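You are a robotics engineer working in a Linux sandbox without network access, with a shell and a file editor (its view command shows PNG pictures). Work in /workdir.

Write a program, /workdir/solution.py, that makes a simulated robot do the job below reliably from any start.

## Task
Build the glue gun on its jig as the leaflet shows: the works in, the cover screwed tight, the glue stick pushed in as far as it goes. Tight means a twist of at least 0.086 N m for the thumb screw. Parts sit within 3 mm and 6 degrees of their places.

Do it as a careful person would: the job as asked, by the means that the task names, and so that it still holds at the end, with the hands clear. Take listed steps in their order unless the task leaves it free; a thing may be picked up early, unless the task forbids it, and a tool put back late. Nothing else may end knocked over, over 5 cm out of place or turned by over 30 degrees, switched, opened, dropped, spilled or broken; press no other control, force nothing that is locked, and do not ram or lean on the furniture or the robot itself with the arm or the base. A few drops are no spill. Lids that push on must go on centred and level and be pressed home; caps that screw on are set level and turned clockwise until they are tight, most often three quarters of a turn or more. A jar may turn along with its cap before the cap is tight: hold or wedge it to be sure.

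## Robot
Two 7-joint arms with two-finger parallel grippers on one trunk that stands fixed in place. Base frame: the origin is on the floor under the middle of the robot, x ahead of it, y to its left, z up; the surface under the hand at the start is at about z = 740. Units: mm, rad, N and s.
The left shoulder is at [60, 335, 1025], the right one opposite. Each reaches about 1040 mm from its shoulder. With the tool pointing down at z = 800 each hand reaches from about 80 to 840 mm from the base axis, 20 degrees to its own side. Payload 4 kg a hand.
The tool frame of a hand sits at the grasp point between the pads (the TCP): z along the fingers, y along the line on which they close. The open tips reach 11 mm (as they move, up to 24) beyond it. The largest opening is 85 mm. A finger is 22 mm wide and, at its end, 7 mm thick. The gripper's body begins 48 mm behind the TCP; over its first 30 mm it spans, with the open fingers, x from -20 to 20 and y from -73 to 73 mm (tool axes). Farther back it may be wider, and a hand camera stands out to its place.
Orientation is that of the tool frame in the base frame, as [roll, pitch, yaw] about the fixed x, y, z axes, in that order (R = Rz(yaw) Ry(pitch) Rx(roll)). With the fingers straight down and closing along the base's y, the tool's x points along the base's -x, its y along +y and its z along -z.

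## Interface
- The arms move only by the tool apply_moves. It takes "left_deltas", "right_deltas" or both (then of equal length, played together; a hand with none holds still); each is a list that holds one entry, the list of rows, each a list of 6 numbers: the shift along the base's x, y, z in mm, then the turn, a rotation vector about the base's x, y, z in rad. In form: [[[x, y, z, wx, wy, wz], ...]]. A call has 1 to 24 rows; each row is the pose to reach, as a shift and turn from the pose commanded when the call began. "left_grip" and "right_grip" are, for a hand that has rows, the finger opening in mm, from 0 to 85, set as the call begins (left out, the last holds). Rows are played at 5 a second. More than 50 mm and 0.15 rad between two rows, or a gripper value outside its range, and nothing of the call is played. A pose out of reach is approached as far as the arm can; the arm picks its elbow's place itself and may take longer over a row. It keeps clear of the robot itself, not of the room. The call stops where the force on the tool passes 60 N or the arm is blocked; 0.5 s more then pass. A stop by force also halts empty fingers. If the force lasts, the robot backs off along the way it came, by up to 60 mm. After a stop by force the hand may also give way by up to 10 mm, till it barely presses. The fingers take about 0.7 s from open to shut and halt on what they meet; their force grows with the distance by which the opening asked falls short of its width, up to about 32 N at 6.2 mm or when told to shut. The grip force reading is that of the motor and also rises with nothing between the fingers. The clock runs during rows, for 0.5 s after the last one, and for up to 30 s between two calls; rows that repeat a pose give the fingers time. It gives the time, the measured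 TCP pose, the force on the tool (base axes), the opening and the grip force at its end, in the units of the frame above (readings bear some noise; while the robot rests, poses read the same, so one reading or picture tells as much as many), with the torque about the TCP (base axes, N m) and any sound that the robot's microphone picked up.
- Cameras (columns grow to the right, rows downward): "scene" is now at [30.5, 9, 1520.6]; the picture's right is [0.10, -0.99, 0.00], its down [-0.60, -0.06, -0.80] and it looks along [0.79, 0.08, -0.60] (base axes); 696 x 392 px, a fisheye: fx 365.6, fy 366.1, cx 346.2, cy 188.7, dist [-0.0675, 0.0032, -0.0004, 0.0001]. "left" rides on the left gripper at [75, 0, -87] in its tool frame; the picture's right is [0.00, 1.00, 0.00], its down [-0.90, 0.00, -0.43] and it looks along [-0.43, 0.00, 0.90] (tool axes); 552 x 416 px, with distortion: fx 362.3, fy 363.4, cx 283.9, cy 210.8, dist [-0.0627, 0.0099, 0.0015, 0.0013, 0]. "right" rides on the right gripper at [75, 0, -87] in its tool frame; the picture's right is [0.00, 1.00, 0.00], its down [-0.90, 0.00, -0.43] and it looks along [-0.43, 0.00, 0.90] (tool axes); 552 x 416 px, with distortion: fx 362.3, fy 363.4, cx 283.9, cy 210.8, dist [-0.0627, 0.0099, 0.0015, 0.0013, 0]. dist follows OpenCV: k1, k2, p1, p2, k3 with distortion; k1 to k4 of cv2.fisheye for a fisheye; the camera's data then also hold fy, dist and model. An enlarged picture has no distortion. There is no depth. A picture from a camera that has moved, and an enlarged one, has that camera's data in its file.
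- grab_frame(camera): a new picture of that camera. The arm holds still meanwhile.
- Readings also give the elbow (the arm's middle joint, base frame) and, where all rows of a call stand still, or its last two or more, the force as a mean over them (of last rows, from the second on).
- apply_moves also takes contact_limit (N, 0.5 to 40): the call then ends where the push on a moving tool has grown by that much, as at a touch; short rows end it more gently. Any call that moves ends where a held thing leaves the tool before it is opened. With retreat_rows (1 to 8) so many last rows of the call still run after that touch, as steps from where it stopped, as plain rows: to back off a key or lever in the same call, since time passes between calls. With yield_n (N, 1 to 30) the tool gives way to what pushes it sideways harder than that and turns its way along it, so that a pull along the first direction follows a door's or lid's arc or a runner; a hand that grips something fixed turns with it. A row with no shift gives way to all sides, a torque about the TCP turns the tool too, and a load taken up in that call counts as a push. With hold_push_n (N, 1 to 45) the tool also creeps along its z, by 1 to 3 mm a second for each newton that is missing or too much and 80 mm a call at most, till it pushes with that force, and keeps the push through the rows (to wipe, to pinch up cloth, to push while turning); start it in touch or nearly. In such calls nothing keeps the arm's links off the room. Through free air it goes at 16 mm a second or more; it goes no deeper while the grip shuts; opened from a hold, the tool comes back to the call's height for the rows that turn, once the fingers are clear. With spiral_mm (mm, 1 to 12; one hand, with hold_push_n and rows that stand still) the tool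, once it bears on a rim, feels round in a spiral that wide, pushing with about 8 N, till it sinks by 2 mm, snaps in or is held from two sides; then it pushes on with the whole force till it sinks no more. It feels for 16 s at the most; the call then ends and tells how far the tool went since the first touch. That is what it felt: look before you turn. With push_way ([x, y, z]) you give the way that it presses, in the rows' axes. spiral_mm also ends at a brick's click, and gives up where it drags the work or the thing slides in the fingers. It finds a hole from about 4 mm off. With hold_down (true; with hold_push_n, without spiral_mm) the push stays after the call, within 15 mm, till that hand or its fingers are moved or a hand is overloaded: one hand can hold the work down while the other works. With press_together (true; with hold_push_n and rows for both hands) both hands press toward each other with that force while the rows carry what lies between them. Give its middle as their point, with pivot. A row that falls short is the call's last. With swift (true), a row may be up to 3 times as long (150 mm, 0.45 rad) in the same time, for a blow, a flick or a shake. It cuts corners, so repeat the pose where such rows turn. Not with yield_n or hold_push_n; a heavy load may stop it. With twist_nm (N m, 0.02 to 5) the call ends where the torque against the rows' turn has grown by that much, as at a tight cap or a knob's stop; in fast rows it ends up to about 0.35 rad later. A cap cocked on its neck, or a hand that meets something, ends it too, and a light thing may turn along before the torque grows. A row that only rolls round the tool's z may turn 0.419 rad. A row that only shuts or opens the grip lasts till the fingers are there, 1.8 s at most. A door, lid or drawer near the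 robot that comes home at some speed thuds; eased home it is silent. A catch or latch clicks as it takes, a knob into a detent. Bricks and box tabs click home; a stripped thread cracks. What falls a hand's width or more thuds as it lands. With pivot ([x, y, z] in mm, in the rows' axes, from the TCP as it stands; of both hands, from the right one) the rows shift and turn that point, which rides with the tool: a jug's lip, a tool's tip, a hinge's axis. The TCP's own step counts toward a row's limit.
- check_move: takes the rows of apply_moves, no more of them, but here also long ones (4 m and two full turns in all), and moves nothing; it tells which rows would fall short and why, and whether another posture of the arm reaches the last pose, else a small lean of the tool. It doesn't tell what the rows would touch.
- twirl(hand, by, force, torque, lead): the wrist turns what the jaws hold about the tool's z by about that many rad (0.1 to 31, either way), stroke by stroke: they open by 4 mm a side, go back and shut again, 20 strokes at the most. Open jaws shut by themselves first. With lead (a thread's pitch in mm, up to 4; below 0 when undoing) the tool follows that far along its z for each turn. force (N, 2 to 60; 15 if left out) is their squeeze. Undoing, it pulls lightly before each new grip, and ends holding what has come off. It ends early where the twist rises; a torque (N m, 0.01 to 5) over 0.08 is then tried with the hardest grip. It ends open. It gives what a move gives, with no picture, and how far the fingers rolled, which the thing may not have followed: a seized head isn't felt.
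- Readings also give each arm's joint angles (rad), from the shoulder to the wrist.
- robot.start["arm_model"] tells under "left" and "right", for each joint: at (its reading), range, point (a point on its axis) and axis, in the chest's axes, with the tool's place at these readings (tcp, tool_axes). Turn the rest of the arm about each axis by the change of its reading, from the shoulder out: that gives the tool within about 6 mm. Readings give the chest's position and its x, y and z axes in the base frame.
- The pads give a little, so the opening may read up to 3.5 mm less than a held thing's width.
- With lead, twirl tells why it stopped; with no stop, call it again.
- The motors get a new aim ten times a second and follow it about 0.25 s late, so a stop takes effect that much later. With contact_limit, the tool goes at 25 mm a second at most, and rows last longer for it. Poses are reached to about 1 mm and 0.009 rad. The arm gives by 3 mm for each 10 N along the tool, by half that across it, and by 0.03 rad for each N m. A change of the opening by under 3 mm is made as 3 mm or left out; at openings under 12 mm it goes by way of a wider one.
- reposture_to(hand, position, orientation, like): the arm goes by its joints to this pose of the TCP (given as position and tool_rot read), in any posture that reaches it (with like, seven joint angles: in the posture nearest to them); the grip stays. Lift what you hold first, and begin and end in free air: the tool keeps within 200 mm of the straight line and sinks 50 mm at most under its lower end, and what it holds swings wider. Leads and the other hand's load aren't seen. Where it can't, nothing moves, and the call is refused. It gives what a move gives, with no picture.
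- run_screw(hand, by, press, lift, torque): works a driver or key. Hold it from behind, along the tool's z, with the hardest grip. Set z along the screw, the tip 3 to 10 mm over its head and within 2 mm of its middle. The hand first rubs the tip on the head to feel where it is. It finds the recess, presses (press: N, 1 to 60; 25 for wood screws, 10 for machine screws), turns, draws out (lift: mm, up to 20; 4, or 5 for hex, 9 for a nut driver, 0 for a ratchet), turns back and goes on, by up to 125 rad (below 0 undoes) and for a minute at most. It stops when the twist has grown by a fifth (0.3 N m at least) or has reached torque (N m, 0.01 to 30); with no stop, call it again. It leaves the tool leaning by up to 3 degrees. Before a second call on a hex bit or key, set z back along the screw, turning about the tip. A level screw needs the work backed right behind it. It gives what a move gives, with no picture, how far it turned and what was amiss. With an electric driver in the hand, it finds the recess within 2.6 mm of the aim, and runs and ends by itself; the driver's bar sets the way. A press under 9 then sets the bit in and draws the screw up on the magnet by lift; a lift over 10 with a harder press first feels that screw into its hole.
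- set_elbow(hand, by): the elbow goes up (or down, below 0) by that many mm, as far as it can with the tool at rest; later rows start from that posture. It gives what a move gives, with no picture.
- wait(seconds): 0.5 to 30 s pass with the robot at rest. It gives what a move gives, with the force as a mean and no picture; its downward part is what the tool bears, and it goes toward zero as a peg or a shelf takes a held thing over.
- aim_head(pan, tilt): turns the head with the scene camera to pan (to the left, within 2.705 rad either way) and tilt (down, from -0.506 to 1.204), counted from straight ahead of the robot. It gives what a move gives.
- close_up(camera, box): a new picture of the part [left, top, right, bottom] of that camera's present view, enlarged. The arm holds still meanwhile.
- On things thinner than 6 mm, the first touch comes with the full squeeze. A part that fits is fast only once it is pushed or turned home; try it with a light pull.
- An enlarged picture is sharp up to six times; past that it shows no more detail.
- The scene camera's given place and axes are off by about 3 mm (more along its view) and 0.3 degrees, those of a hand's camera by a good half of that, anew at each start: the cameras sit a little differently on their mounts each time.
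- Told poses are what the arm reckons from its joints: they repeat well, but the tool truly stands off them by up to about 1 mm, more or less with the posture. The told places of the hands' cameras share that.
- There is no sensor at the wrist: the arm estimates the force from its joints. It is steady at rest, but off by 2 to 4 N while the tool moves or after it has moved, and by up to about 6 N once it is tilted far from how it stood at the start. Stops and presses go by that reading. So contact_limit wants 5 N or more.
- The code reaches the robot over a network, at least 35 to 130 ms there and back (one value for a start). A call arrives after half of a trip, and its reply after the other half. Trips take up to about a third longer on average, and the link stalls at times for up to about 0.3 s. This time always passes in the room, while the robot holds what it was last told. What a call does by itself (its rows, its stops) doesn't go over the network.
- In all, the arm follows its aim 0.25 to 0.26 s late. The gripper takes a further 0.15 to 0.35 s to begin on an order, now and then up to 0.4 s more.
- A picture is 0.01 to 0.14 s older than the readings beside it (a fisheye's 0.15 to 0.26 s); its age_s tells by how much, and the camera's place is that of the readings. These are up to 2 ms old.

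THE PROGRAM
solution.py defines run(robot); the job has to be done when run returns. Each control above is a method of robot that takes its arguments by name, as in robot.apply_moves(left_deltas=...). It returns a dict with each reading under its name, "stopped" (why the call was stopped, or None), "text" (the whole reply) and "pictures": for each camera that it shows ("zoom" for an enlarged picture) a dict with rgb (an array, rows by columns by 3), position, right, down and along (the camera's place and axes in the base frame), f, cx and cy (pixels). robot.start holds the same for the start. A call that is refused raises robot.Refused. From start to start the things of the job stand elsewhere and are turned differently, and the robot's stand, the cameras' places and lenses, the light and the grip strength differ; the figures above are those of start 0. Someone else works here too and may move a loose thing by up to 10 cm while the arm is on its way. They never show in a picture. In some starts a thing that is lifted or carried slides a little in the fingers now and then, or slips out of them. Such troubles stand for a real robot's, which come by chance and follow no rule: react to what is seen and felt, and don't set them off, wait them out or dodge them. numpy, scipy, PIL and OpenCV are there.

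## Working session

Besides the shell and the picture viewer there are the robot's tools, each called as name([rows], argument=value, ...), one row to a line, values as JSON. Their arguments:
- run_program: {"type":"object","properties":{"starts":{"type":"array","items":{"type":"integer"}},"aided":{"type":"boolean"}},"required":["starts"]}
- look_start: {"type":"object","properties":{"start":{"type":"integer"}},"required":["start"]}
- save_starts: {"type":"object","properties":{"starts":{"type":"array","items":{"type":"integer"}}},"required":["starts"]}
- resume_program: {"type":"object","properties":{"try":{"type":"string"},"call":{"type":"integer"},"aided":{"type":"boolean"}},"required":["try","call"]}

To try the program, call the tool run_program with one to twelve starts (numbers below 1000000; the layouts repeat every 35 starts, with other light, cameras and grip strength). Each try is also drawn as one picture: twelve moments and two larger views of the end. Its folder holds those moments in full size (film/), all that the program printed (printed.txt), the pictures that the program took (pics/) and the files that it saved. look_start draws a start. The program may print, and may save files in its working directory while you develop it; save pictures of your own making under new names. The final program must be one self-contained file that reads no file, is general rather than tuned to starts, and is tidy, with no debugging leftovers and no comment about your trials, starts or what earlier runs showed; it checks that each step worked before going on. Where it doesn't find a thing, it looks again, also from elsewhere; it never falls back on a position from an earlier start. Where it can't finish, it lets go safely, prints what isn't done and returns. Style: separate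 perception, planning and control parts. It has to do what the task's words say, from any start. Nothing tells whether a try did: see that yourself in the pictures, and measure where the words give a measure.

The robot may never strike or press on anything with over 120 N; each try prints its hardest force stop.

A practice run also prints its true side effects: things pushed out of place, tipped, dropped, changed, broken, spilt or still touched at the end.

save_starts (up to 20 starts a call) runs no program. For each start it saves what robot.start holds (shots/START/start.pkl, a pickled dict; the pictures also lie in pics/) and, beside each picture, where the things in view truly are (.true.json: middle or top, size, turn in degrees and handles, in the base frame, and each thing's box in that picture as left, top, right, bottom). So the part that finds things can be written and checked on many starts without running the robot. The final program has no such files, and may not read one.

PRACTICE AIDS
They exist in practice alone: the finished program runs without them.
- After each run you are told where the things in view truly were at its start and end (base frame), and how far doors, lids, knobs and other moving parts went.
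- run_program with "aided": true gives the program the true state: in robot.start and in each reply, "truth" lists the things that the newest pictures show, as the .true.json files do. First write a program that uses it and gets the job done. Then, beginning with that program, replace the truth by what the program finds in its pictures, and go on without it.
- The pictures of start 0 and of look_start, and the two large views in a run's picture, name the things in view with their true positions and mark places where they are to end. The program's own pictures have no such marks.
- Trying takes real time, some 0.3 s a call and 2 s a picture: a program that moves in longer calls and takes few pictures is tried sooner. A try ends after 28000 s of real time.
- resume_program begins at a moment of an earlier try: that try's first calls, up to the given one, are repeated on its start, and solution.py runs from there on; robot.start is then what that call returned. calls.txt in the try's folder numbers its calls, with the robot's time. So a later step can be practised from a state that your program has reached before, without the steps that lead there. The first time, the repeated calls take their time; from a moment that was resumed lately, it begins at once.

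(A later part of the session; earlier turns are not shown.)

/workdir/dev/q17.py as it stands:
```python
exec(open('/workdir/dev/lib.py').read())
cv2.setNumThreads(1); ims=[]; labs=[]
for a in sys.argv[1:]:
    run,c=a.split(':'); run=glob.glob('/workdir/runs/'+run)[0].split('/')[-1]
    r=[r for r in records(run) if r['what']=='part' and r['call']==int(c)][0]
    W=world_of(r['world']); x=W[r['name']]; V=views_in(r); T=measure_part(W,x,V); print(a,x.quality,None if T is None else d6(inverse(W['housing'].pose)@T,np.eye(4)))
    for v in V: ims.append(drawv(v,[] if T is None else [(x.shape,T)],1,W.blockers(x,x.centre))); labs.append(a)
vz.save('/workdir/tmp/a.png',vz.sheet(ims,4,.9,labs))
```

```bash
cd /workdir/runs && awk '$1>=893 && $1<=940 {printf "%s %s %s %s %s | ", $1,$2,$3,$4,$5; if (NR%3==0) print ""}' 039_start7/trace.txt; echo; sed -n '/c990/,$p' 039_start7/log.txt | cut -c1-170 | grep -v "feel again\|anchor\|find_large" | head -50; cd ..; OMP_NUM_THREADS=1 python dev/q17.py 039_start8:572 039_start6:713 039_start3:680 039_start6:614
```

```text
893 right 748.4 -342.6 803.6 | 894 right 687.8 -151.9 817.1 | 896 right 686.4 -257.2 780.9 | 
897 right 686.5 -257.0 781.3 | 898 right 687.0 -225.5 780.7 | 899 right 687.3 -222.8 781.3 | 
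900 right 687.7 -221.9 781.0 | 901 right 686.9 -257.0 781.7 | 902 right 686.6 -257.1 779.3 | 
903 right 686.9 -228.8 779.3 | 904 right 687.3 -227.6 779.2 | 905 right 686.5 -257.5 779.1 | 
906 right 685.7 -257.3 780.2 | 907 right 686.1 -228.9 780.5 | 908 right 685.9 -225.0 780.5 | 
909 right 686.4 -222.8 780.5 | 910 right 686.2 -221.4 780.3 | 911 right 685.3 -256.9 780.7 | 
912 right 685.6 -257.2 781.8 | 913 right 686.5 -228.1 781.9 | 914 right 686.0 -227.6 782.2 | 
915 right 685.4 -257.3 782.6 | 916 right 687.2 -257.2 782.7 | 917 right 687.9 -229.6 783.6 | 
918 right 687.6 -222.6 782.4 | 919 right 688.2 -220.5 782.6 | 920 right 688.0 -220.0 782.9 | 
921 right 687.5 -256.8 783.8 | 922 right 689.2 -256.8 782.2 | 923 right 689.1 -228.6 782.6 | 
924 right 689.4 -227.9 781.7 | 925 right 689.2 -257.3 782.2 | 926 right 688.8 -257.2 779.9 | 
927 right 689.5 -235.3 780.7 | 928 right 689.2 -227.0 780.2 | 929 right 689.8 -226.0 780.4 | 
930 right 690.0 -257.8 780.7 | 931 right 687.6 -257.5 777.8 | 932 right 688.7 -236.0 777.7 | 
933 right 689.1 -234.7 778.5 | 934 right 688.2 -258.1 777.8 | 935 right 685.5 -257.9 779.1 | 
936 right 686.0 -228.5 779.1 | 937 right 686.6 -227.1 778.3 | 938 right 685.3 -257.7 779.0 | 
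939 right 685.2 -257.6 781.6 | 940 right 685.5 -227.5 780.0 | 
1801 c990   measure stick ok (0.82 0.93 False) at [ 689.9 -161.8  763.5] moved [  0.4 -32.1 -21.7] up (0.05 -0.00 1.00) (n149 n150)
1801 c990   error stick ([59.6 -1.3 -3.4] [ 0.   2.9 -0.9]) 
1801 c990  plan stick (right 7 final 1.11 2 0) 0.5s
1812 c994  drive
1814 c995     at [203.4   0.3  32.9] F [-1.5  1.8 -2.7] 
1826 c998     at [60.8  1.9 32.4] F [  0.7 -17.1  -1. ] 
1827 c999     at [60.8  1.8 32.5] F [  2.4 -15.6  -2.4] 
1830 c1001     at [46.4 -1.8 71.2] F [ 0.2 -0.2  0.1] 
1836 c1005   measure stick NOTFOUND (0.00 0.20 False) at [691.7 -20.4 766. ] moved [0. 0. 0.] up (0.00 0.00 -1.00) (n152 n153)
1842 c1036 find_parts ((stick [ 739. -290.  768.] (49)))
1858 c1040   measure stick NOTFOUND (0.39 0.12 False) at [ 738.6 -290.4  767.5] moved [0. 0. 0.] up (0.00 -0.00 1.00) (n154 n155)
1898 c1070 find_parts ((stick [596. -74. 785.] (92 62 45)))
1904 c1074   measure stick NOTFOUND (0.51 0.08 False) at [595.6 -74.3 785.1] moved [0. 0. 0.] up (0.00 0.00 1.00) (n157 n158)
1913 c1078   measure stick ok (0.78 0.34 False) at [735.7 211.1 746.9] moved [ 4.2  3.9 -4.6] up (-0.00 -0.00 1.00) (n159 n160)
1913 c1078  plan stick NONE 2.1s
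1913 c1078  plan stick NONE 4.0s
1913 c1078  SCOOP None
1924 c1082   measure stick NOTFOUND (0.79 0.24 False) at [735.7 211.1 746.9] moved [0. 0. 0.] up (-0.00 -0.00 1.00) (n161 n162)
1930 c1113 find_parts ((stick [ 739. -290.  768.] (49)))
1946 c1117   measure stick NOTFOUND (0.40 0.13 False) at [ 738.6 -289.9  767.5] moved [0. 0. 0.] up (0.00 -0.00 1.00) (n163 n164)
1986 c1147 find_parts ((stick [515.  41. 744.] (92 63 56)))
1993 c1151   measure stick NOTFOUND (0.67 0.05 False) at [514.5  40.8 743.5] moved [0. 0. 0.] up (-0.00 -0.00 1.00) (n165 n166)
2000 c1155   measure stick ok (0.78 0.32 False) at [734.7 208.9 747.4] moved [ 3.4  1.  -4.2] up (-0.00 0.00 1.00) (n167 n168)
2000 c1155  plan stick NONE 2.1s
2000 c1155  plan stick NONE 4.1s
2000 c1155  SCOOP None
2013 c1187 find_parts ((stick [ 739. -290.  768.] (49 39)))
2029 c1191   measure stick NOTFOUND (0.48 0.07 False) at [ 738.6 -290.3  767.5] moved [0. 0. 0.] up (0.00 -0.00 1.00) (n169 n170)
2036 c1195   measure stick NOTFOUND (0.42 0.14 False) at [648.  -59.9 785.1] moved [0. 0. 0.] up (-0.00 -0.00 1.00) (n172 n173)
2076 c1225 find_parts ((stick [804. -99. 744.] (170 61 55)))
2086 c1230   measure stick ok (0.81 0.90 False) at [ 803.8 -115.1  740.2] moved [  0.2 -15.7  -3.4] up (-0.00 -0.00 1.00) (n174 n175)
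2086 c1230   error stick ([ 13.7 112.9 -26.7] [ 0.  -0.   3.6]) 
2086 c1230  plan stick NONE 1.9s
2086 c1230  plan stick NONE 3.8s
2086 c1230  SCOOP None
2098 c1235   measure stick ok (0.49 0.51 False) at [ 803.1 -113.6  743.6] moved [-0.7  1.5  3.5] up (-0.00 0.00 1.00) (n176 n177)
2098 c1235   error stick ([ 12.2 112.3 -23.4] [-0.  -0.   3.7]) 
2098 c1235  plan stick NONE 1.8s
2098 c1235  plan stick NONE 3.7s
2098 c1235  SCOOP None
2110 c1267 find_parts ((stick [ 739. -290.  768.] (47 38)))
2127 c1271   measure stick NOTFOUND (0.39 0.11 False) at [ 738.6 -289.7  767.5] moved [0. 0. 0.] up (0.00 -0.00 1.00) (n178 n179)
2134 c1275   measure stick NOTFOUND (0.42 0.06 False) at [648.1 -59.9 785.1] moved [0. 0. 0.] up (-0.00 -0.00 1.00) (n181 n182)
2174 c1305 find_parts ((stick [802. -95. 744.] (176 116 81)))
2184 c1310   measure stick ok (0.51 0.49 False) at [ 803.7 -117.6  742.3] moved [  1.3 -22.6  -1.2] up (-0.00 0.00 1.00) (n183 n184)
2184 c1310   error stick ([ 16.2 112.9 -23.4] [-0.  -0.   3.6]) 
2184 c1310  plan stick NONE 1.9s
2184 c1310  plan stick NONE 3.9s
2184 c1310  SCOOP None
2196 c1314   measure stick ok (0.50 0.54 False) at [ 803.  -116.3  743.2] moved [-0.8  1.3 -0.3] up (-0.00 0.00 1.00) (n185 n186)
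039_start8:572 (np.float64(0.5089833541583445), np.float64(0.3), True) None
039_start6:713 (np.float64(0.6563923164571968), 0.5, False) [  62.376 -141.503   35.462    0.001    0.015    0.054]
039_start3:680 (np.float64(0.5924110134986843), np.float64(0.5), True) [  62.618 -142.168   35.407   -0.       0.      -2.319]
039_start6:614 (np.float64(0.6870081917807086), np.float64(0.5), False) [27.884 14.517 34.833 -0.    -0.     3.037]
```

```bash
cd /workdir && python dev/sh.py a 4 039_start8:100,101 039_start6:109,110,99,100 039_start7:145,149,150,152,153 039_start5:129 2>&1 | tail -2; cat dev/sh.py
```

```text
import sys, cv2, numpy as np
# usage: sh.py out cols run:n,n,n run:n ...
out, cols = sys.argv[1], int(sys.argv[2]); ims = []
for spec in sys.argv[3:]:
    run, ns = spec.split(":")
    for n in ns.split(","):
        im = cv2.imread("runs/%s/n%03d.jpg" % (run, int(n)))
        ims.append(cv2.resize(im, (552, 417)) if im.shape[:2] != (417, 552) else im)
while len(ims) % cols: ims.append(ims[0] * 0)
cv2.imwrite("tmp/%s.png" % out, np.vstack([np.hstack(ims[i:i + cols]) for i in range(0, len(ims), cols)]))
```

View /workdir/tmp/a.png

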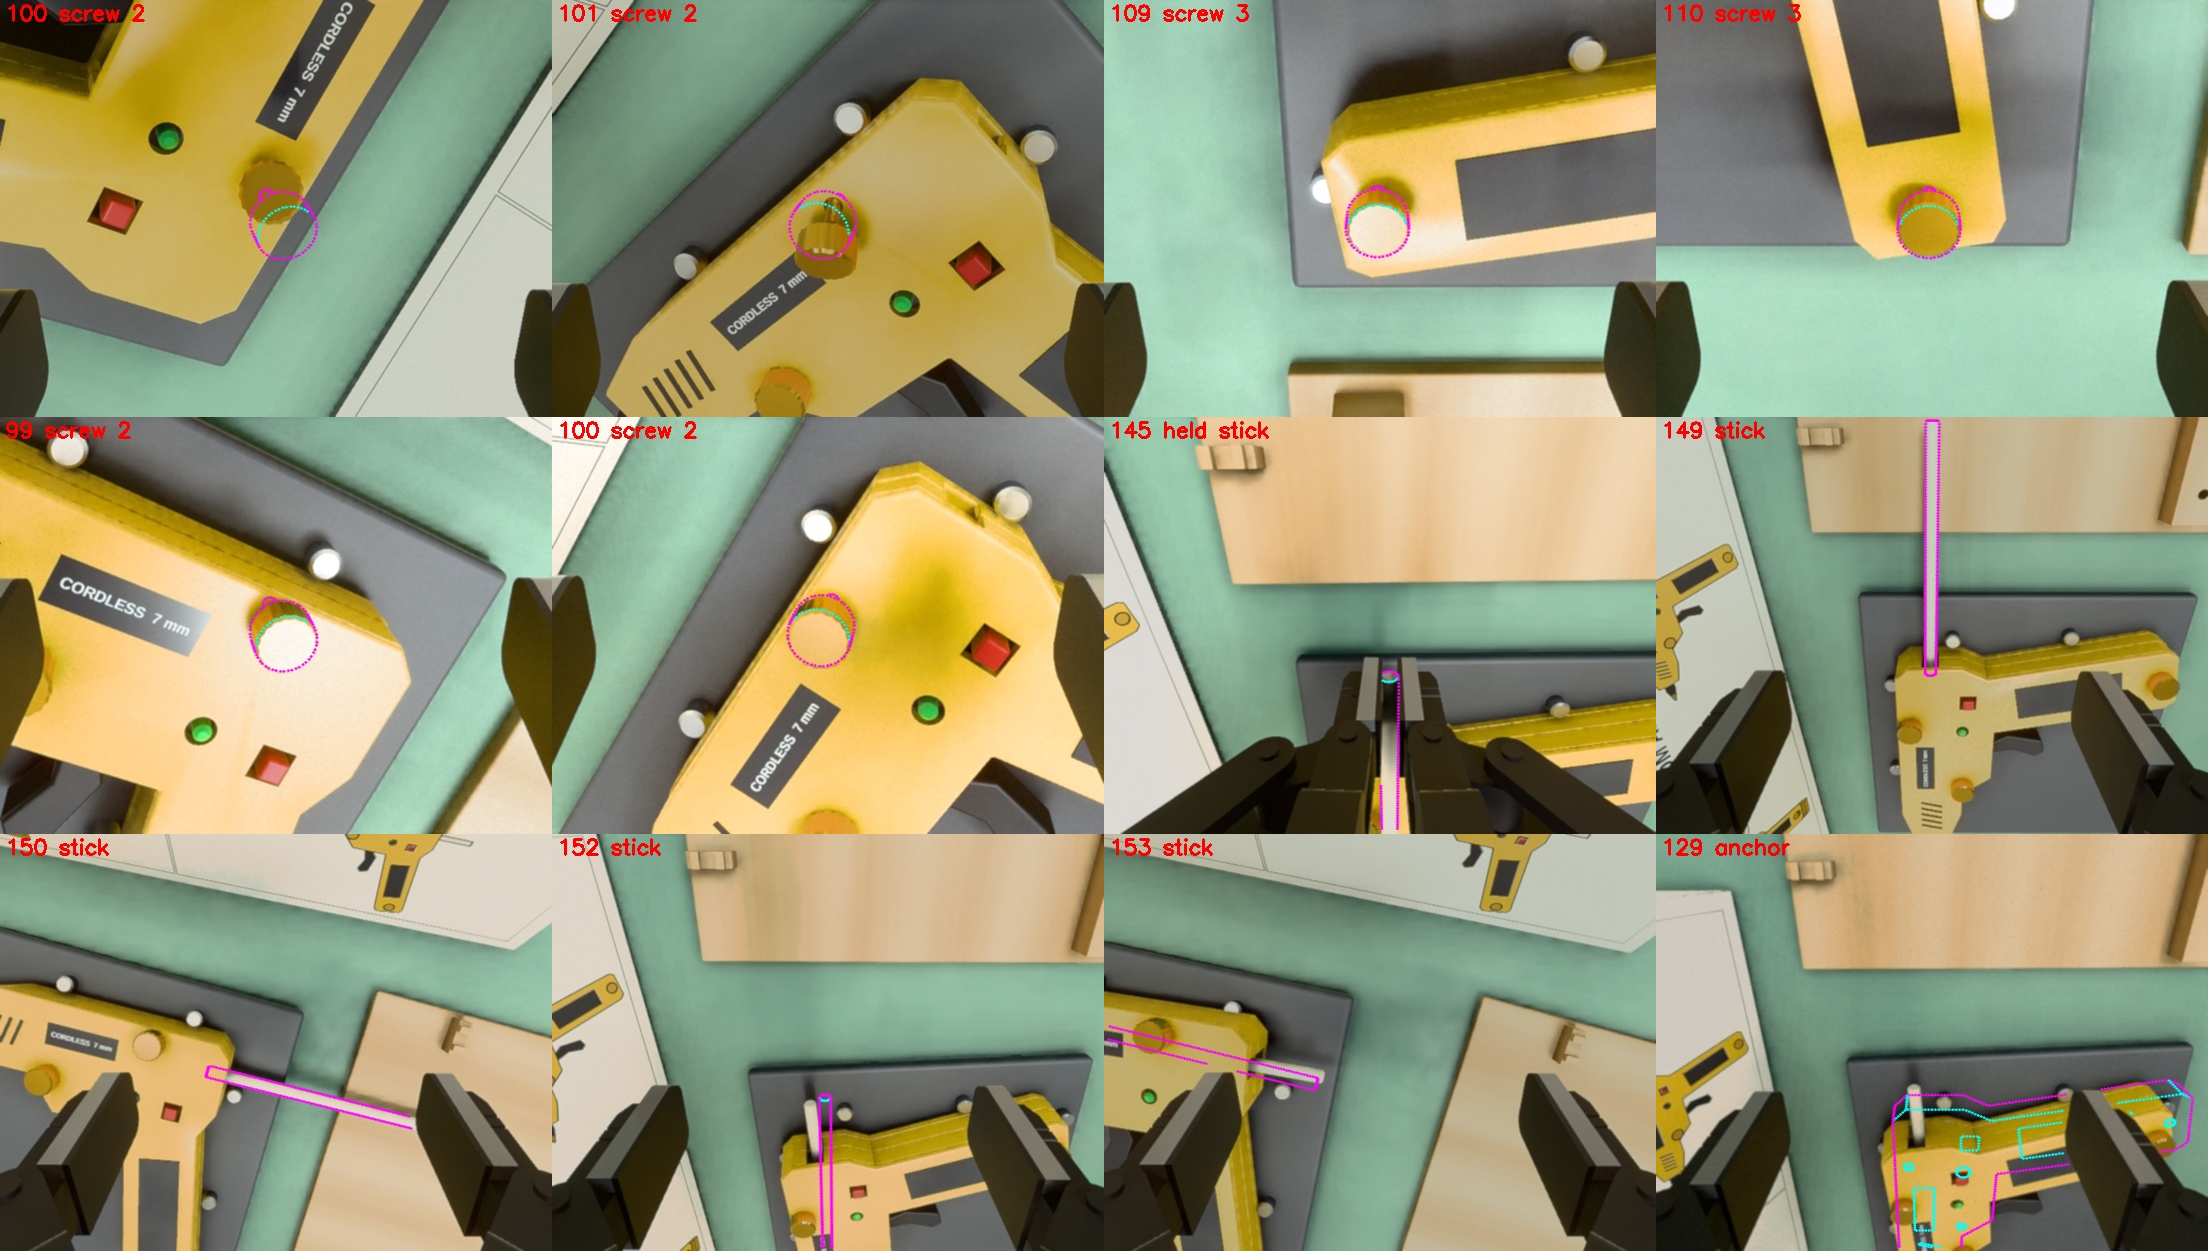

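```bash
cd /workdir/runs && for s in 0 1 2 3 4 5 6 7 8 14 15 19; do echo "== $s"; sed '/== the glue stick/,$d' 039_start$s/log.txt | grep -E "NOTFOUND|FAILED|LAY|SHORT|NONE|!|TROUBLE|MISSING|SCOOP" | cut -c1-175 | sed 's/apply_moves stopped in row//; s/; the commanded.*//'; done
```

```text
== 0
 654 c338    !  4 (right hand): the held thing left the tool
 654 c338   TRAVEL SHORT right [  -4.9 -156.4   15.8    0.3   -0.1   -0.2] goal [682.3 -73.4 828.3] [629.9 -31.   58.2  32.5] roll 0.92
 654 c338  LAY DOWN 12.10
 663 c344   measure cover NOTFOUND (0.25 0.30 False) at [ 669.2 -183.   760.1] moved [0. 0. 0.] up (-0.01 0.00 1.00) (n76 n77)
== 1
 287 c156  LAY DOWN 18.10
 793 c406   measure screw 1 NOTFOUND (0.28 0.19 True) at [450.2  -0.2 747.2] moved [0. 0. 0.] up (-1.00 -0.00 -0.00) (n85 n86)
== 2
  70 c53   measure sleeve NOTFOUND (0.30 0.00 True) at [744.9 294.1 750. ] moved [0. 0. 0.] up (0.00 -0.00 1.00) (n0 n1)
 728 c402  LAY DOWN 15.60
== 3
 899 c475  PICK FAILED ((0.42 7.79) (1.90 0.67)) width 22.90 16.10
1105 c582  PICK FAILED ((0.23 -4.64) (0.25 0.13)) width 22.90 15.60
1788 c977 TROUBLE the screw 3 does not get tight
== 4
 351 c195  PICK FAILED ((0.17 -11.75) (0.27 0.15)) width 26.80 None
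 365 c200   measure charging module NOTFOUND (0.31 0.00 True) at [539.6 311.9 745. ] moved [0. 0. 0.] up (0.00 1.00 0.00) (n37 n38)
 711 c388  LAY DOWN 0.00
== 5
 214 c127  PICK FAILED ((0.14 -20.79) (0.12 0.35)) width 25.30 None
 220 c131   measure guide NOTFOUND (0.15 0.00 True) at [450.3  -0.1 750. ] moved [0. 0. 0.] up (-0.00 -0.00 -1.00) (n18 n19)
 572 c325    !  5 (left hand): the held thing left the tool
 572 c325   TRAVEL SHORT left [-20.6  70.1  21.9   5.9  -0.2  -5.7] goal [614.9 -68.7 819.3] [691.1 -34.   77.6  25.3] roll -35.01
 572 c325  LAY DOWN 14.40
 581 c331   measure cell NOTFOUND (0.28 0.43 True) at [595.3  -6.1 761.6] moved [0. 0. 0.] up (-0.63 0.02 -0.77) (n56 n57)
1030 c566  PICK FAILED ((0.54 16.95) (0.60 0.10)) width 12.80 0.00
== 6
 605 c329    !  3 (right hand): the held thing left the tool
 608 c331  PICK FAILED ((0.74 29.81) (0.14 0.65)) width 22.80 14.90
1947 c1010 TROUBLE the screw 3 does not get tight
== 7
 700 c380  PICK FAILED ((0.10 -14.51) (0.35 1.31)) width 12.70 42.50
 706 c384   measure screw 1 NOTFOUND (0.10 0.00 True) at [ 471.3 -287.   748. ] moved [0. 0. 0.] up (0.00 1.00 0.00) (n87 n88)
== 8
 643 c342  PICK FAILED ((0.68 33.50) (1.41 0.09)) width 12.70 0.00
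 649 c346  plan screw NONE 5.7s
 649 c346  plan screw NONE 11.3s
 649 c346  SCOOP (right 24.00 6.40)
 674 c352  LAY DOWN 23.20
 705 c367    !  9 (right hand): the held thing left the tool
 705 c367   TRAVEL SHORT right [-163.6  -15.8   19.   -46.4   51.8  -35.6] goal [719.1  28.2 838.1] [667.8 102.   57.7  35.6] roll 11.69
 705 c367  LAY DOWN 0.00
 715 c373   measure screw 1 NOTFOUND (0.23 0.30 True) at [539.5  16.2 746.1] moved [0. 0. 0.] up (-0.82 0.44 0.37) (n82 n83)
1117 c572   measure screw 2 NOTFOUND (0.51 0.30 True) at [753.4  -7.6 788.3] moved [0. 0. 0.] up (0.00 0.00 1.00) (n100 n101)
1191 c632  LAY DOWN 15.60
1211 c641   measure screw 2 NOTFOUND (0.20 0.14 True) at [449.9   0.4 750.7] moved [0. 0. 0.] up (-0.02 -0.00 1.00) (n108 n109)
1241 c682    !  3 (right hand): the held thing left the tool
1241 c682   TRAVEL SHORT right [-272.7  -29.6    2.   -21.9   96.5  -82.7] goal [744.2 -21.9 840. ] [ 601.9 -121.1   27.    10.7] roll 116.02
1241 c682  LAY DOWN 0.00
1328 c725 TROUBLE no hand can turn the screw 2
== 14
 193 c117  LAY DOWN 18.00
1257 c667  LAY DOWN 16.00
1275 c676   measure screw 1 NOTFOUND (0.29 0.25 True) at [450.5  -1.2 759.9] moved [0. 0. 0.] up (0.27 -0.02 0.96) (n136 n137)
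== 15
 443 c244  LAY DOWN 12.80
 472 c259    !  5 (right hand): the held thing left the tool
 472 c259   TRAVEL SHORT right [-113.    14.4   24.9    0.6   -1.     3.4] goal [656.1 -74.9 818.3] [656.5 -18.7  70.7  26.3] roll -9.63
 472 c259  LAY DOWN 0.00
 481 c265   measure trigger NOTFOUND (0.24 0.36 True) at [525.5 -65.2 760.7] moved [0. 0. 0.] up (-0.01 0.02 1.00) (n43 n44)
 515 c303   measure trigger NOTFOUND (0.35 0.04 True) at [ 563.1 -116.8  768.4] moved [0. 0. 0.] up (-0.90 -0.44 0.00) (n45 n46)
 524 c307   measure trigger NOTFOUND (0.32 0.37 True) at [ 567.3 -115.7  765.9] moved [0. 0. 0.] up (0.99 0.11 -0.00) (n47 n48)
 532 c311   measure trigger NOTFOUND (0.37 0.00 True) at [ 626.2 -104.5  768.4] moved [0. 0. 0.] up (-0.90 -0.44 -0.00) (n49 n50)
 551 c315   TRAVEL SHORT right [37.5 -9.4 -6.9  2.6  1.5 -6.8] goal [449.  297.5 917.6] [685.8  65.   69.4  28.3] roll 63.71
 553 c318   TRAVEL SHORT right [181.1   6.8  -5.5   3.3   3.  -21.5] goal [305.4 281.3 916.1] [609.4  61.6  57.9  31.8] roll 63.71
 555 c321   TRAVEL SHORT right [ 36.4 -17.8  -0.9 -13.3 -24.4  94. ] goal [450.  306.3 911.2] [691.7 -37.8  69.6  25.5] roll 63.43
 557 c324   TRAVEL SHORT right [126.1 -69.4  -2.2  -4.9 -11.   36.1] goal [360.3 357.9 912.5] [696.1  13.4  71.   27.7] roll 63.43
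 694 c396  LAY DOWN 13.20
 772 c432    !  5 (left hand): the held thing left the tool
 772 c432   TRAVEL SHORT left [ 187.2  283.8   46.8  -36.5 -104.6 -107.4] goal [465.4 -34.6 798.4] [ 615.3 -126.7   73.7   24.9] roll 44.92
 772 c432  LAY DOWN 0.00
 783 c438   measure charging module NOTFOUND (0.36 0.00 True) at [655.1 230.2 758.6] moved [0. 0. 0.] up (-0.99 0.13 -0.02) (n63 n64)
1417 c779  LAY DOWN 16.00
1434 c788   measure screw 2 NOTFOUND (0.18 0.00 True) at [449.5   0.8 751.6] moved [0. 0. 0.] up (-0.00 -0.00 1.00) (n126 n127)
1689 c930  LAY DOWN 15.60
2691 c1458 TROUBLE the screw 3 does not get tight
== 19
 189 c113  PICK FAILED ((0.10 -35.98) (0.12 0.12)) width 26.60 18.10
 195 c117   measure heater NOTFOUND (0.14 0.00 True) at [450.3   0.2 750. ] moved [0. 0. 0.] up (-0.00 -0.00 1.00) (n13 n14)
 586 c328  PICK FAILED ((0.19 -10.32) (0.28 0.78)) width 27.40 12.90
 616 c341  PICK FAILED ((0.32 1.84) (0.68 1.49)) width 26.60 21.50
```

```bash
cd /workdir/runs && for s in 0 1 2 3 4 5 6 7 8 14 15 19; do echo -n "$s: "; sed -n '/== the screw 1/,/== the glue stick/p' 039_start$s/log.txt | awk '/plan screw/{printf " [%s %s %s/%s", $6,$7,$9,$10} /lower/{printf " L%s",$4} /error screw/{gsub(/[\[\]()]/," "); printf " e%s",$8} /== the screw/{printf " |"}' | sed 's/16.00 //g; s/final/F/g;s/stage/S/g'; echo; done; cat ../src/35_match.py | sed -n '/^def refine/,$p'
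```

```text
0:  | [3.80 S 0/0) L0.01 [F 49/39) L2.03 L1.83 L-0.17 e4.7 e0.1 | [F 14/14) L-2.59 e4.7 e0.3 | [S 3/5) L-0.32 [F 49/39) L-2.06 e4.8 e0.7
1:  | [3.80 S 0/0) L-0.76 [F 49/39) L2.52 L2.32 L-2.68 e5. e0.1 | [3.80 S 34/55) L0.16 [F 49/40) L2.56 L2.56 L2.56 e7.2 [F 19/14) L2.36 L2.36 L2.36 e7.1 [F 25/9) L2.13 L2.23 L2.23 e7.1 [F 27/10) L2.63 L2.63 L2.53 e7.2 [F 29/9) L6.83 L6.43 L2.43 e7.2 [F 15/14) L-3.07 e5.3 e0.5 | [F 0/0) L-2.26 e4.9 e1.3
2:  | [3.80 S 34/55) L0.35 [F 49/40) L7.51 L7.61 L7.71 L7.40 L7.50 L7.50 L7.78 L7.68 L7.18 L0.68 [F 4/5) L2.30 L-2.50 e5.1 e0.7 | [F 4/5) L3.22 L3.12 L3.22 e7.9 [F 22/9) L5.59 L1.59 L1.59 e6.6 [F 24/15) L2.09 L1.89 L-1.71 e4.8 e0.4 | [S 8/0) L0.05 [F 49/39) L2.22 L-1.68 e5.3 e0.8
3:  | [3.80 S 0/0) L0.20 [F 49/39) L2.40 L-0.50 e4.9 e0.1 | [F 0/0) [F 0/0) L2.77 L-2.93 e4.5 e0.6 | [F 0/0) [F 0/0) L-0.72 e5.7 e1.3 e1.4 e1.3 e1.4 e1.5 e1.4 e1.5
4:  | [F 34/54) L1.09 e4.8 e1.1 | [3.80 S 0/0) L0.12 [F 49/40) L-1.26 e4.8 e0.8 | [F 0/0) L-2.75 e5.5 e1.2 e1.2 e1.3
5:  | [F 56/34) L1.63 L-1.27 e3.8 e0.4 | [3.80 S 14/14) [3.80 S 4/4) L1.33 [F 49/40) L4.99 L0.69 L-1.91 e4.7 e1. | [F 0/0) L1.83 L-2.57 e4.8 e1.3
6:  | [F 34/55) [F 34/55) L1.31 L0.81 L1.41 e7.4 [F 19/15) L1.86 L1.56 L1.46 e4.8 e0.4 | [3.80 S 24/19) L-0.20 [F 49/40) L6.24 L-1.56 e5.5 e0.3 | [F 5/4) L-2.48 e5.5 e1.4 e1.4 e1.4 e1.4 e1.3 e1.4 e1.4
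7:  | [3.80 S 0/0) [F 49/39) L-2.20 e4.8 e1.3 e0.1 e0.1 e1. | [S 0/0) L-0.17 [F 49/40) L6.47 L6.47 L6.17 L0.83 L-1.47 e4.8 e1.2 | [F 0/0) L-2.90 e5.1 e1.4 e1.2
8:  | [3.80 S 15/4) [5.7s  / [11.3s  / L0.35 [F 34/54) [F 34/55) L-1.55 e4.8 e0.1 | [S 0/0) L-0.38 [F 49/40) L5.28 L1.68 L1.68 [3.80 S 0/0) L0.27 [F 49/40) L-0.83 [F 49/39) [F 49/39) L6.04 L6.04 L5.94 L5.72 L5.72 L0.72 e4.9
14:  | [F 49/39) L8.42 [3.80 S 35/55) L0.73 [F 49/39) L6.58 L1.88 L1.38 e4.2 e0.2 | [F 15/15) L-2.43 e4.7 e0.3 | [F 34/55) L1.58 L-2.32 e4.9 e0.6
15:  | [3.80 S 34/55) L-0.16 [F 49/39) L7.05 L1.75 L-1.35 e5.3 e0.6 | [F 49/40) L7.48 L7.48 L7.48 L7.12 L7.12 L7.12 L7.24 L7.14 L6.84 L0.14 [3.80 S 34/55) L-0.76 [F 49/39) L7.21 L6.91 L6.71 L6.97 L6.97 L6.77 L6.36 L2.26 L2.16 e7.2 [F 27/9) L8.19 L8.09 L8.19 L8.06 L7.96 L8.16 L8.17 L7.87 L7.77 L0.77 [F 49/39) L2.35 L-1.85 e5.3 e1.1 | [3.80 S 34/55) L-0.44 [F 49/39) L3.16 L-2.24 e4.5 e1.4 e1.4 e1.4 e1.4 e1.4 e1.4 e1.4
19:  | [3.80 S 0/0) L0.72 [F 49/40) L2.61 L-1.59 e4.5 e0.9 | [F 4/4) L-2.93 e4.4 e0.9 | [F 0/0) L-3.07 e4.8 e0.2
def refine(kind, T, views, span, degrees, rise, others=()):
    """Measure a thing that has shifted by up to span, and turned a little, from the pose T."""
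    shape, centre = kind.shape, apply(T, kind.shape.centre)
    cell = np.clip(shape.reach / 90, 0.8, 1.5)
    count = int(np.radians(degrees) * shape.reach / (2 * cell) + 0.5)
    turned = [turn(Z, degrees * i / max(count, 1)) @ T for i in range(-count, count + 1)]
    cues = [Cues(view, centre, cell) for view in views]
    T = match(kind, cues, centre, span, [shape.bottom(T)], turned, others)[0][1]
    spread = (2, 2, rise, 1e-3, 1e-3, 3 / shape.reach)
    return fit(shape, T, views, spread, (3, *NEAR_REACHES), others, 0.3 * (len(views) - 1))


def evidence(shape, T, views, others=()):
    """The share of a shape's edges that the views show, and the length (mm) by which they win."""
    shown = length = 0.0
    for view in views:
        trace = Trace(view, shape, T, others)
        if len(trace.points) > 5:
            slack = 0.25 + 0.6 * trace.pixel
            error, contrast = trace.edges(2 * slack)
            weights = np.where(trace.outline, 1, 0.5) * trace.length
            shown += weights @ (contrast / (contrast + 4) * np.exp(-(error / slack) ** 2 / 2))
            length += weights.sum()
    return shown / max(length, 1.0), shown - 0.3 * length


def mount_error(widths, views):
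    """How a hand camera sits off its told place, from views of the pads in the tool's frame."""
    shapes, results = [pad_shape(width) for width in widths], []
    for guess in itertools.product((-2.5, 2.5), (-4, 0, 4), (-2.5, 2.5)):
        T = fit(shapes, shift(*guess), views, [3] * 3 + [0.002] * 3, (4, 3, 2, 2, 1.5, 1, 1, 0.5))
        results.append((sum(evidence(s, T, [view])[0] for s, view in zip(shapes, views)), T))
    share, T = max(results, key=lambda result: result[0])
    T = fit(shapes, shift(*T[:3, 3]), views, [3] * 3 + [0.002] * 3, (1, 0.5, 0.5, 0.3, 0.3))
    return inverse(T), share / len(views)
```

```bash
cd /workdir; sed -n '/== the screw 2/,/== the screw 3/p' runs/039_start1/log.txt | cut -c1-165 | head -60;  sed -n '/== the screw 1/,/== the screw 2/p' runs/039_start2/log.txt | cut -c1-165 | head -45
```

```text
1023 c541 == the screw 2
1031 c545   measure screw 2 ok (0.68 0.69 False) at [480.9 -19.6 751.1] moved [-2.1  3.1 -0.4] up (0.00 -0.00 -1.00) (n97 n98)
1031 c545  plan screw (right 3.80 stage 28.60 34 55) 4.9s
1049 c551  pick ((0.72 38.86) (0.52 0.31)) width 3.60 
1053 c553   held ((0.77 8.34) (0.78 8.93)) [-0.5  0.3 -0.1  0.1  0.1 -0.1] n99
1057 c555   lower 0.16 xy [ 0.1  0.2  0.1 -0.   0.1] F [-0.2  0.7  4.3]
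1068 c561   measure screw 2 ok (0.67 0.91 False) at [451.    1.5 747.8] moved [ 0.9  1.3 -0.4] up (0.00 1.00 -0.00) (n100 n101)
1068 c561  plan screw (right 16.00 final 13.06 49 40) 0.5s
1082 c567  pick ((0.71 37.29) (0.07 0.15)) width 15.60 
1089 c570   held ((0.79 35.04) (0.79 35.33)) [ 0.1 -0.2  0.1  0.1  1.4 -0.1] n102
1089 c570   anchor cover (0.77 107.49) [ 0.3 -1.3  0.2] rise 0.74 
1093 c572   lower 2.56 xy [-0.2  0.7 -0.1 -0.3 -0.1] F [-3.5 -1.   6.5]
1101 c575   lower 2.56 xy [ 0.4  0.5 -0.1 -0.2 -0.2] F [-3.1  0.7  5.4]
1109 c578   lower 2.56 xy [ 0.6  0.6  0.1 -0.4  0.1] F [-0.2  0.2  4.9]
1118 c584   anchor cover (0.56 216.55) [0.3 1.6 0.4] rise 0.73 
1118 c584   measure screw 2 ok (0.69 0.30 True) at [ 701.5 -101.8  787.5] moved [-2.8  4.9 -1.7] up (-0.00 0.56 0.83) (n103 n104)
1118 c584   error screw 2 ([-7.1 -4.8  7.2] [ 19.6 -28.1   0.1]) 
1118 c584  plan screw (right 16.00 final 3.11 19 14) 0.7s
1130 c589  pick ((0.64 22.96) (0.14 3.87)) width 16.00 
1137 c592   held ((0.71 24.39) (0.74 25.48)) [ 0.8  0.1  0.2  0.1  0.8 -0.1] n105
1137 c592   anchor cover (0.85 109.46) [ 0.4 -0.6  0. ] rise 1.27 
1141 c594   lower 2.36 xy [ 0.   0.1  0.2 -0.2  0.1] F [-3.3 -1.4  6. ]
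1149 c597   lower 2.36 xy [ 0.1  0.1  0.1 -0.3 -0.1] F [-2.3 -1.3  5.9]
1157 c600   lower 2.36 xy [ 0.4  0.2 -0.1  0.  -0.1] F [-3.  -1.9  5.4]
1166 c606   anchor cover (0.74 324.90) [-0.5  0.7  0.1] rise 0.68 
1166 c606   measure screw 2 ok (0.70 0.30 True) at [ 701.3 -101.9  787.4] moved [-3.5  4.2 -1.5] up (0.00 0.58 0.82) (n106 n107)
1166 c606   error screw 2 ([-6.7 -5.4  7.1] [ 23.2 -26.6  -0.1]) 
1166 c606  plan screw (right 16.00 final 3.26 25 9) 0.6s
1177 c611  pick ((0.63 22.10) (0.57 1.74)) width 16.00 
1184 c614   held ((0.73 24.34) (0.72 24.53)) [ 0.2  0.   0.1 -0.2  0.3  0.1] n108
1184 c614   anchor cover (0.84 108.59) [ 0.5 -0.6 -0.1] rise 1.07 
1188 c616   lower 2.13 xy [-0.   0.9  0.2 -0.3 -0.1] F [-2.6 -1.4  5.3]
1196 c619   lower 2.23 xy [ 0.2 -0.1  0.  -0.3  0. ] F [-2.8  0.3  5.6]
1204 c622   lower 2.23 xy [ 0.3 -0.1 -0.  -0.2 -0. ] F [-3.2 -0.9  4.3]
1214 c628   anchor cover (0.70 299.00) [-0.3  0.7  0.1] rise 0.62 
1214 c628   measure screw 2 ok (0.69 0.30 True) at [ 701.3 -102.   787.6] moved [-3.6  4.3 -1.2] up (-0.00 0.61 0.79) (n109 n110)
1214 c628   error screw 2 ([-6.9 -5.6  7.1] [ 23.5 -29.3  -0.2]) 
1214 c628  plan screw (right 16.00 final 3.33 27 10) 0.7s
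1225 c633  pick ((0.61 21.59) (0.24 0.97)) width 16.00 
1232 c636   held ((0.72 23.73) (0.71 22.38)) [ 1.  -0.2  0.2 -0.4  0.2  0.1] n111
1232 c636   anchor cover (0.84 108.20) [ 0.1 -0.7 -0.1] rise 1.14 
1238 c639    feel again 2 False [-1.7 -1.1  4.9]
1238 c639   lower 2.63 xy [ 0.1  0.3  0.2 -0.1 -0.1] F [-1.7 -1.1  4.9]
1245 c642   lower 2.63 xy [ 0.2  0.3  0.2 -0.1 -0.3] F [-3.1 -1.9  5. ]
1253 c645   lower 2.53 xy [ 0.4  0.3 -0.   0.1  0. ] F [-2.  -0.8  5. ]
1263 c651   anchor cover (0.73 322.42) [-0.3  0.9  0. ] rise 0.59 
1263 c651   measure screw 2 ok (0.67 0.30 True) at [ 701.3 -102.   787.8] moved [-3.4  4.  -1.3] up (0.00 0.63 0.78) (n112 n113)
1263 c651   error screw 2 ([-7.  -5.3  7.2] [ 22.5 -31.9   0.2]) 
1263 c651  plan screw (right 16.00 final 3.38 29 9) 0.6s
1275 c656  pick ((0.65 23.79) (0.30 2.15)) width 16.00 
1282 c659   held ((0.74 24.96) (0.71 22.20)) [ 0.2 -0.   0.  -0.  -0.  -0. ] n114
1282 c659   anchor cover (0.84 110.71) [ 0.3 -0.7 -0. ] rise 0.97 
1288 c662    feel again 2 True [-1.  -0.6 -0.5]
1288 c662   lower 6.83 xy [ 0.5  0.6 -0.1  0.1 -0.1] F [-1.  -0.6 -0.5]
1296 c665   lower 6.43 xy [ 0.6  0.2  0.1 -0.1 -0. ] F [-0.4 -1.9 -1.5]
1304 c668   lower 2.43 xy [ 0.4  0.2  0.  -0.1  0. ] F [-1.9 -0.9  7. ]
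1314 c674   anchor cover (0.66 269.71) [-0.2  0.7  0. ] rise 0.74 
1314 c674   measure screw 2 ok (0.71 0.30 True) at [ 701.1 -102.   787.3] moved [-3.7  3.8 -1.7] up (-0.00 0.50 0.86) (n115 n116)
1314 c674   error screw 2 ([-6.4 -4.8  7.2] [ 15.3 -26.1   0. ]) 
1314 c674  plan screw (right 16.00 final 3.02 15 14) 0.6s
 586 c340 == the screw 1
 596 c344   measure screw 1 ok (0.62 0.72 False) at [ 500.2 -293.7  750.9] moved [-0.4  1.1 -0.5] up (0.00 0.00 -1.00) (n75 n76)
 596 c344  plan screw (left 3.80 stage 29.60 34 55) 6.1s
 617 c350  pick ((0.72 39.18) (0.11 0.19)) width 3.50 
 622 c352   held ((0.74 8.60) (0.78 9.52)) [ 0.3 -0.2  0.1 -0.  -0.1  0. ] n77
 626 c354   lower 0.35 xy [ 0.4  0.1 -0.2  0.   0. ] F [-0.5 -3.3  1.1]
 637 c360   measure screw 1 ok (0.69 0.99 False) at [449.8  -0.3 747.7] moved [-0.6 -0.4 -0.7] up (0.00 1.00 -0.00) (n78 n79)
 637 c360  plan screw (left 16.00 final 13.09 49 40) 0.8s
 652 c366  pick ((0.78 43.45) (0.42 0.60)) width 15.20 
 657 c368   held ((0.87 38.25) (0.87 37.61)) [ 0.3 -0.   0.1  0.2  0.7 -0.3] n80
 657 c368   anchor cover (0.80 342.23) [ 0.5 -1.8 -0.1] rise 0.10 
 662 c371    feel again 2 True [-0.3 -1.5 -1. ]
 662 c371   lower 7.51 xy [ 0.2  0.3  0.2 -0.2 -0.1] F [-0.3 -1.5 -1. ]
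 671 c374   lower 7.61 xy [ 0.2 -0.2 -0.2 -0.3 -0.2] F [ 0.  -3.6  0. ]
 679 c377   lower 7.71 xy [ 0.9 -0.  -0.3 -0.  -0.2] F [-0.7 -2.5 -0.9]
 681 c380   held ((0.85 36.38) (0.85 36.30)) [ 0.1  0.1  0.   0.1  0.5 -0.1] n81
 681 c380   anchor cover (0.79 337.35) [-0.2 -0.2 -0. ] rise 0.03 
 686 c383    feel again 2 True [ 0.4 -0.9  0.4]
 686 c383   lower 7.40 xy [ 0.8 -0.2 -0.2 -0.1 -0.2] F [ 0.4 -0.9  0.4]
 695 c386   lower 7.50 xy [ 0.7  0.2 -0.   0.  -0. ] F [-1.5 -1.  -0.1]
 703 c389   lower 7.50 xy [ 0.5  0.5 -0.1 -0.1 -0.1] F [-0.2 -1.5 -0.4]
 705 c392   held ((0.83 35.79) (0.83 35.67)) [-0.4 -0.1 -0.1 -0.  -0.1  0. ] n82
 705 c392   anchor cover (0.80 339.90) [ 0.3  0.1 -0. ] rise -0.03 
 710 c395    feel again 2 True [ 0.8 -1.5 -0.2]
 710 c395   lower 7.78 xy [ 0.2  0.3 -0.2 -0.1 -0.1] F [ 0.8 -1.5 -0.2]
 719 c398   lower 7.68 xy [ 0.4  0.8 -0.3 -0.1 -0.3] F [ 0.5 -2.4  0.3]
 727 c401   lower 7.18 xy [ 0.9  1.1  0.1 -0.1 -0.1] F [-1.  -1.   0.7]
 728 c402  LAY DOWN 15.60
 735 c405    feel again 2 True [ 1.1 -1.2  0.7]
 735 c405   lower 0.68 xy [ 0.2  0.3 -0.5 -0.  -0.2] F [ 1.1 -1.2  0.7]
 746 c411   measure screw 1 ok (0.78 0.99 False) at [449.2  -0.8 751.5] moved [-1.  -0.9 -0.7] up (0.00 -0.00 1.00) (n83 n84)
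 746 c411  plan screw (left 16.00 final 2.25 4 5) 0.8s
 755 c416  pick ((0.77 31.54) (0.14 0.17)) width 15.60 
 759 c418   held ((0.75 23.68) (0.76 23.41)) [-1.  -0.1 -0.2 -0.4 -0.6  0.1] n85
 759 c418   anchor cover (0.69 128.25) [-0.1  1.5 -0.1] rise 0.28 
 763 c420   lower 2.30 xy [ 0.2  0.2  0.2  0.1 -0.1] F [-2.3  2.4  6.7]
 772 c424    feel again 2 False [-2.5  2.4  2.1]
 772 c424   lower -2.50 xy [-0.6  0.4  0.3  0.2  0. ] F [-2.5  2.4  2.1]
 780 c430   anchor cover (0.71 406.46) [-0.2 -0.1  0.1] rise 0.47 
 780 c430   measure screw 1 ok (0.66 0.50 False) at [669.   -2.8 784.1] moved [0.3 0.  0.1] up (0.00 -0.00 1.00) (n86 n87)
 780 c430   error screw 1 ([-0.6 -0.3  5.1] [ 0. -0.  0.]) 
 780 c430  strokes (left 170 0)
 788 c433   anchor cover (0.80 118.37) [-0.2 -0.3  0.2] rise -0.48 
 934 c500   anchor cover (0.77 102.41) [-0.2  0.5 -0.7] rise -0.42 
 939 c505   anchor cover (0.81 110.44) [ 0.  -0.2 -0.2] rise -0.02 
```

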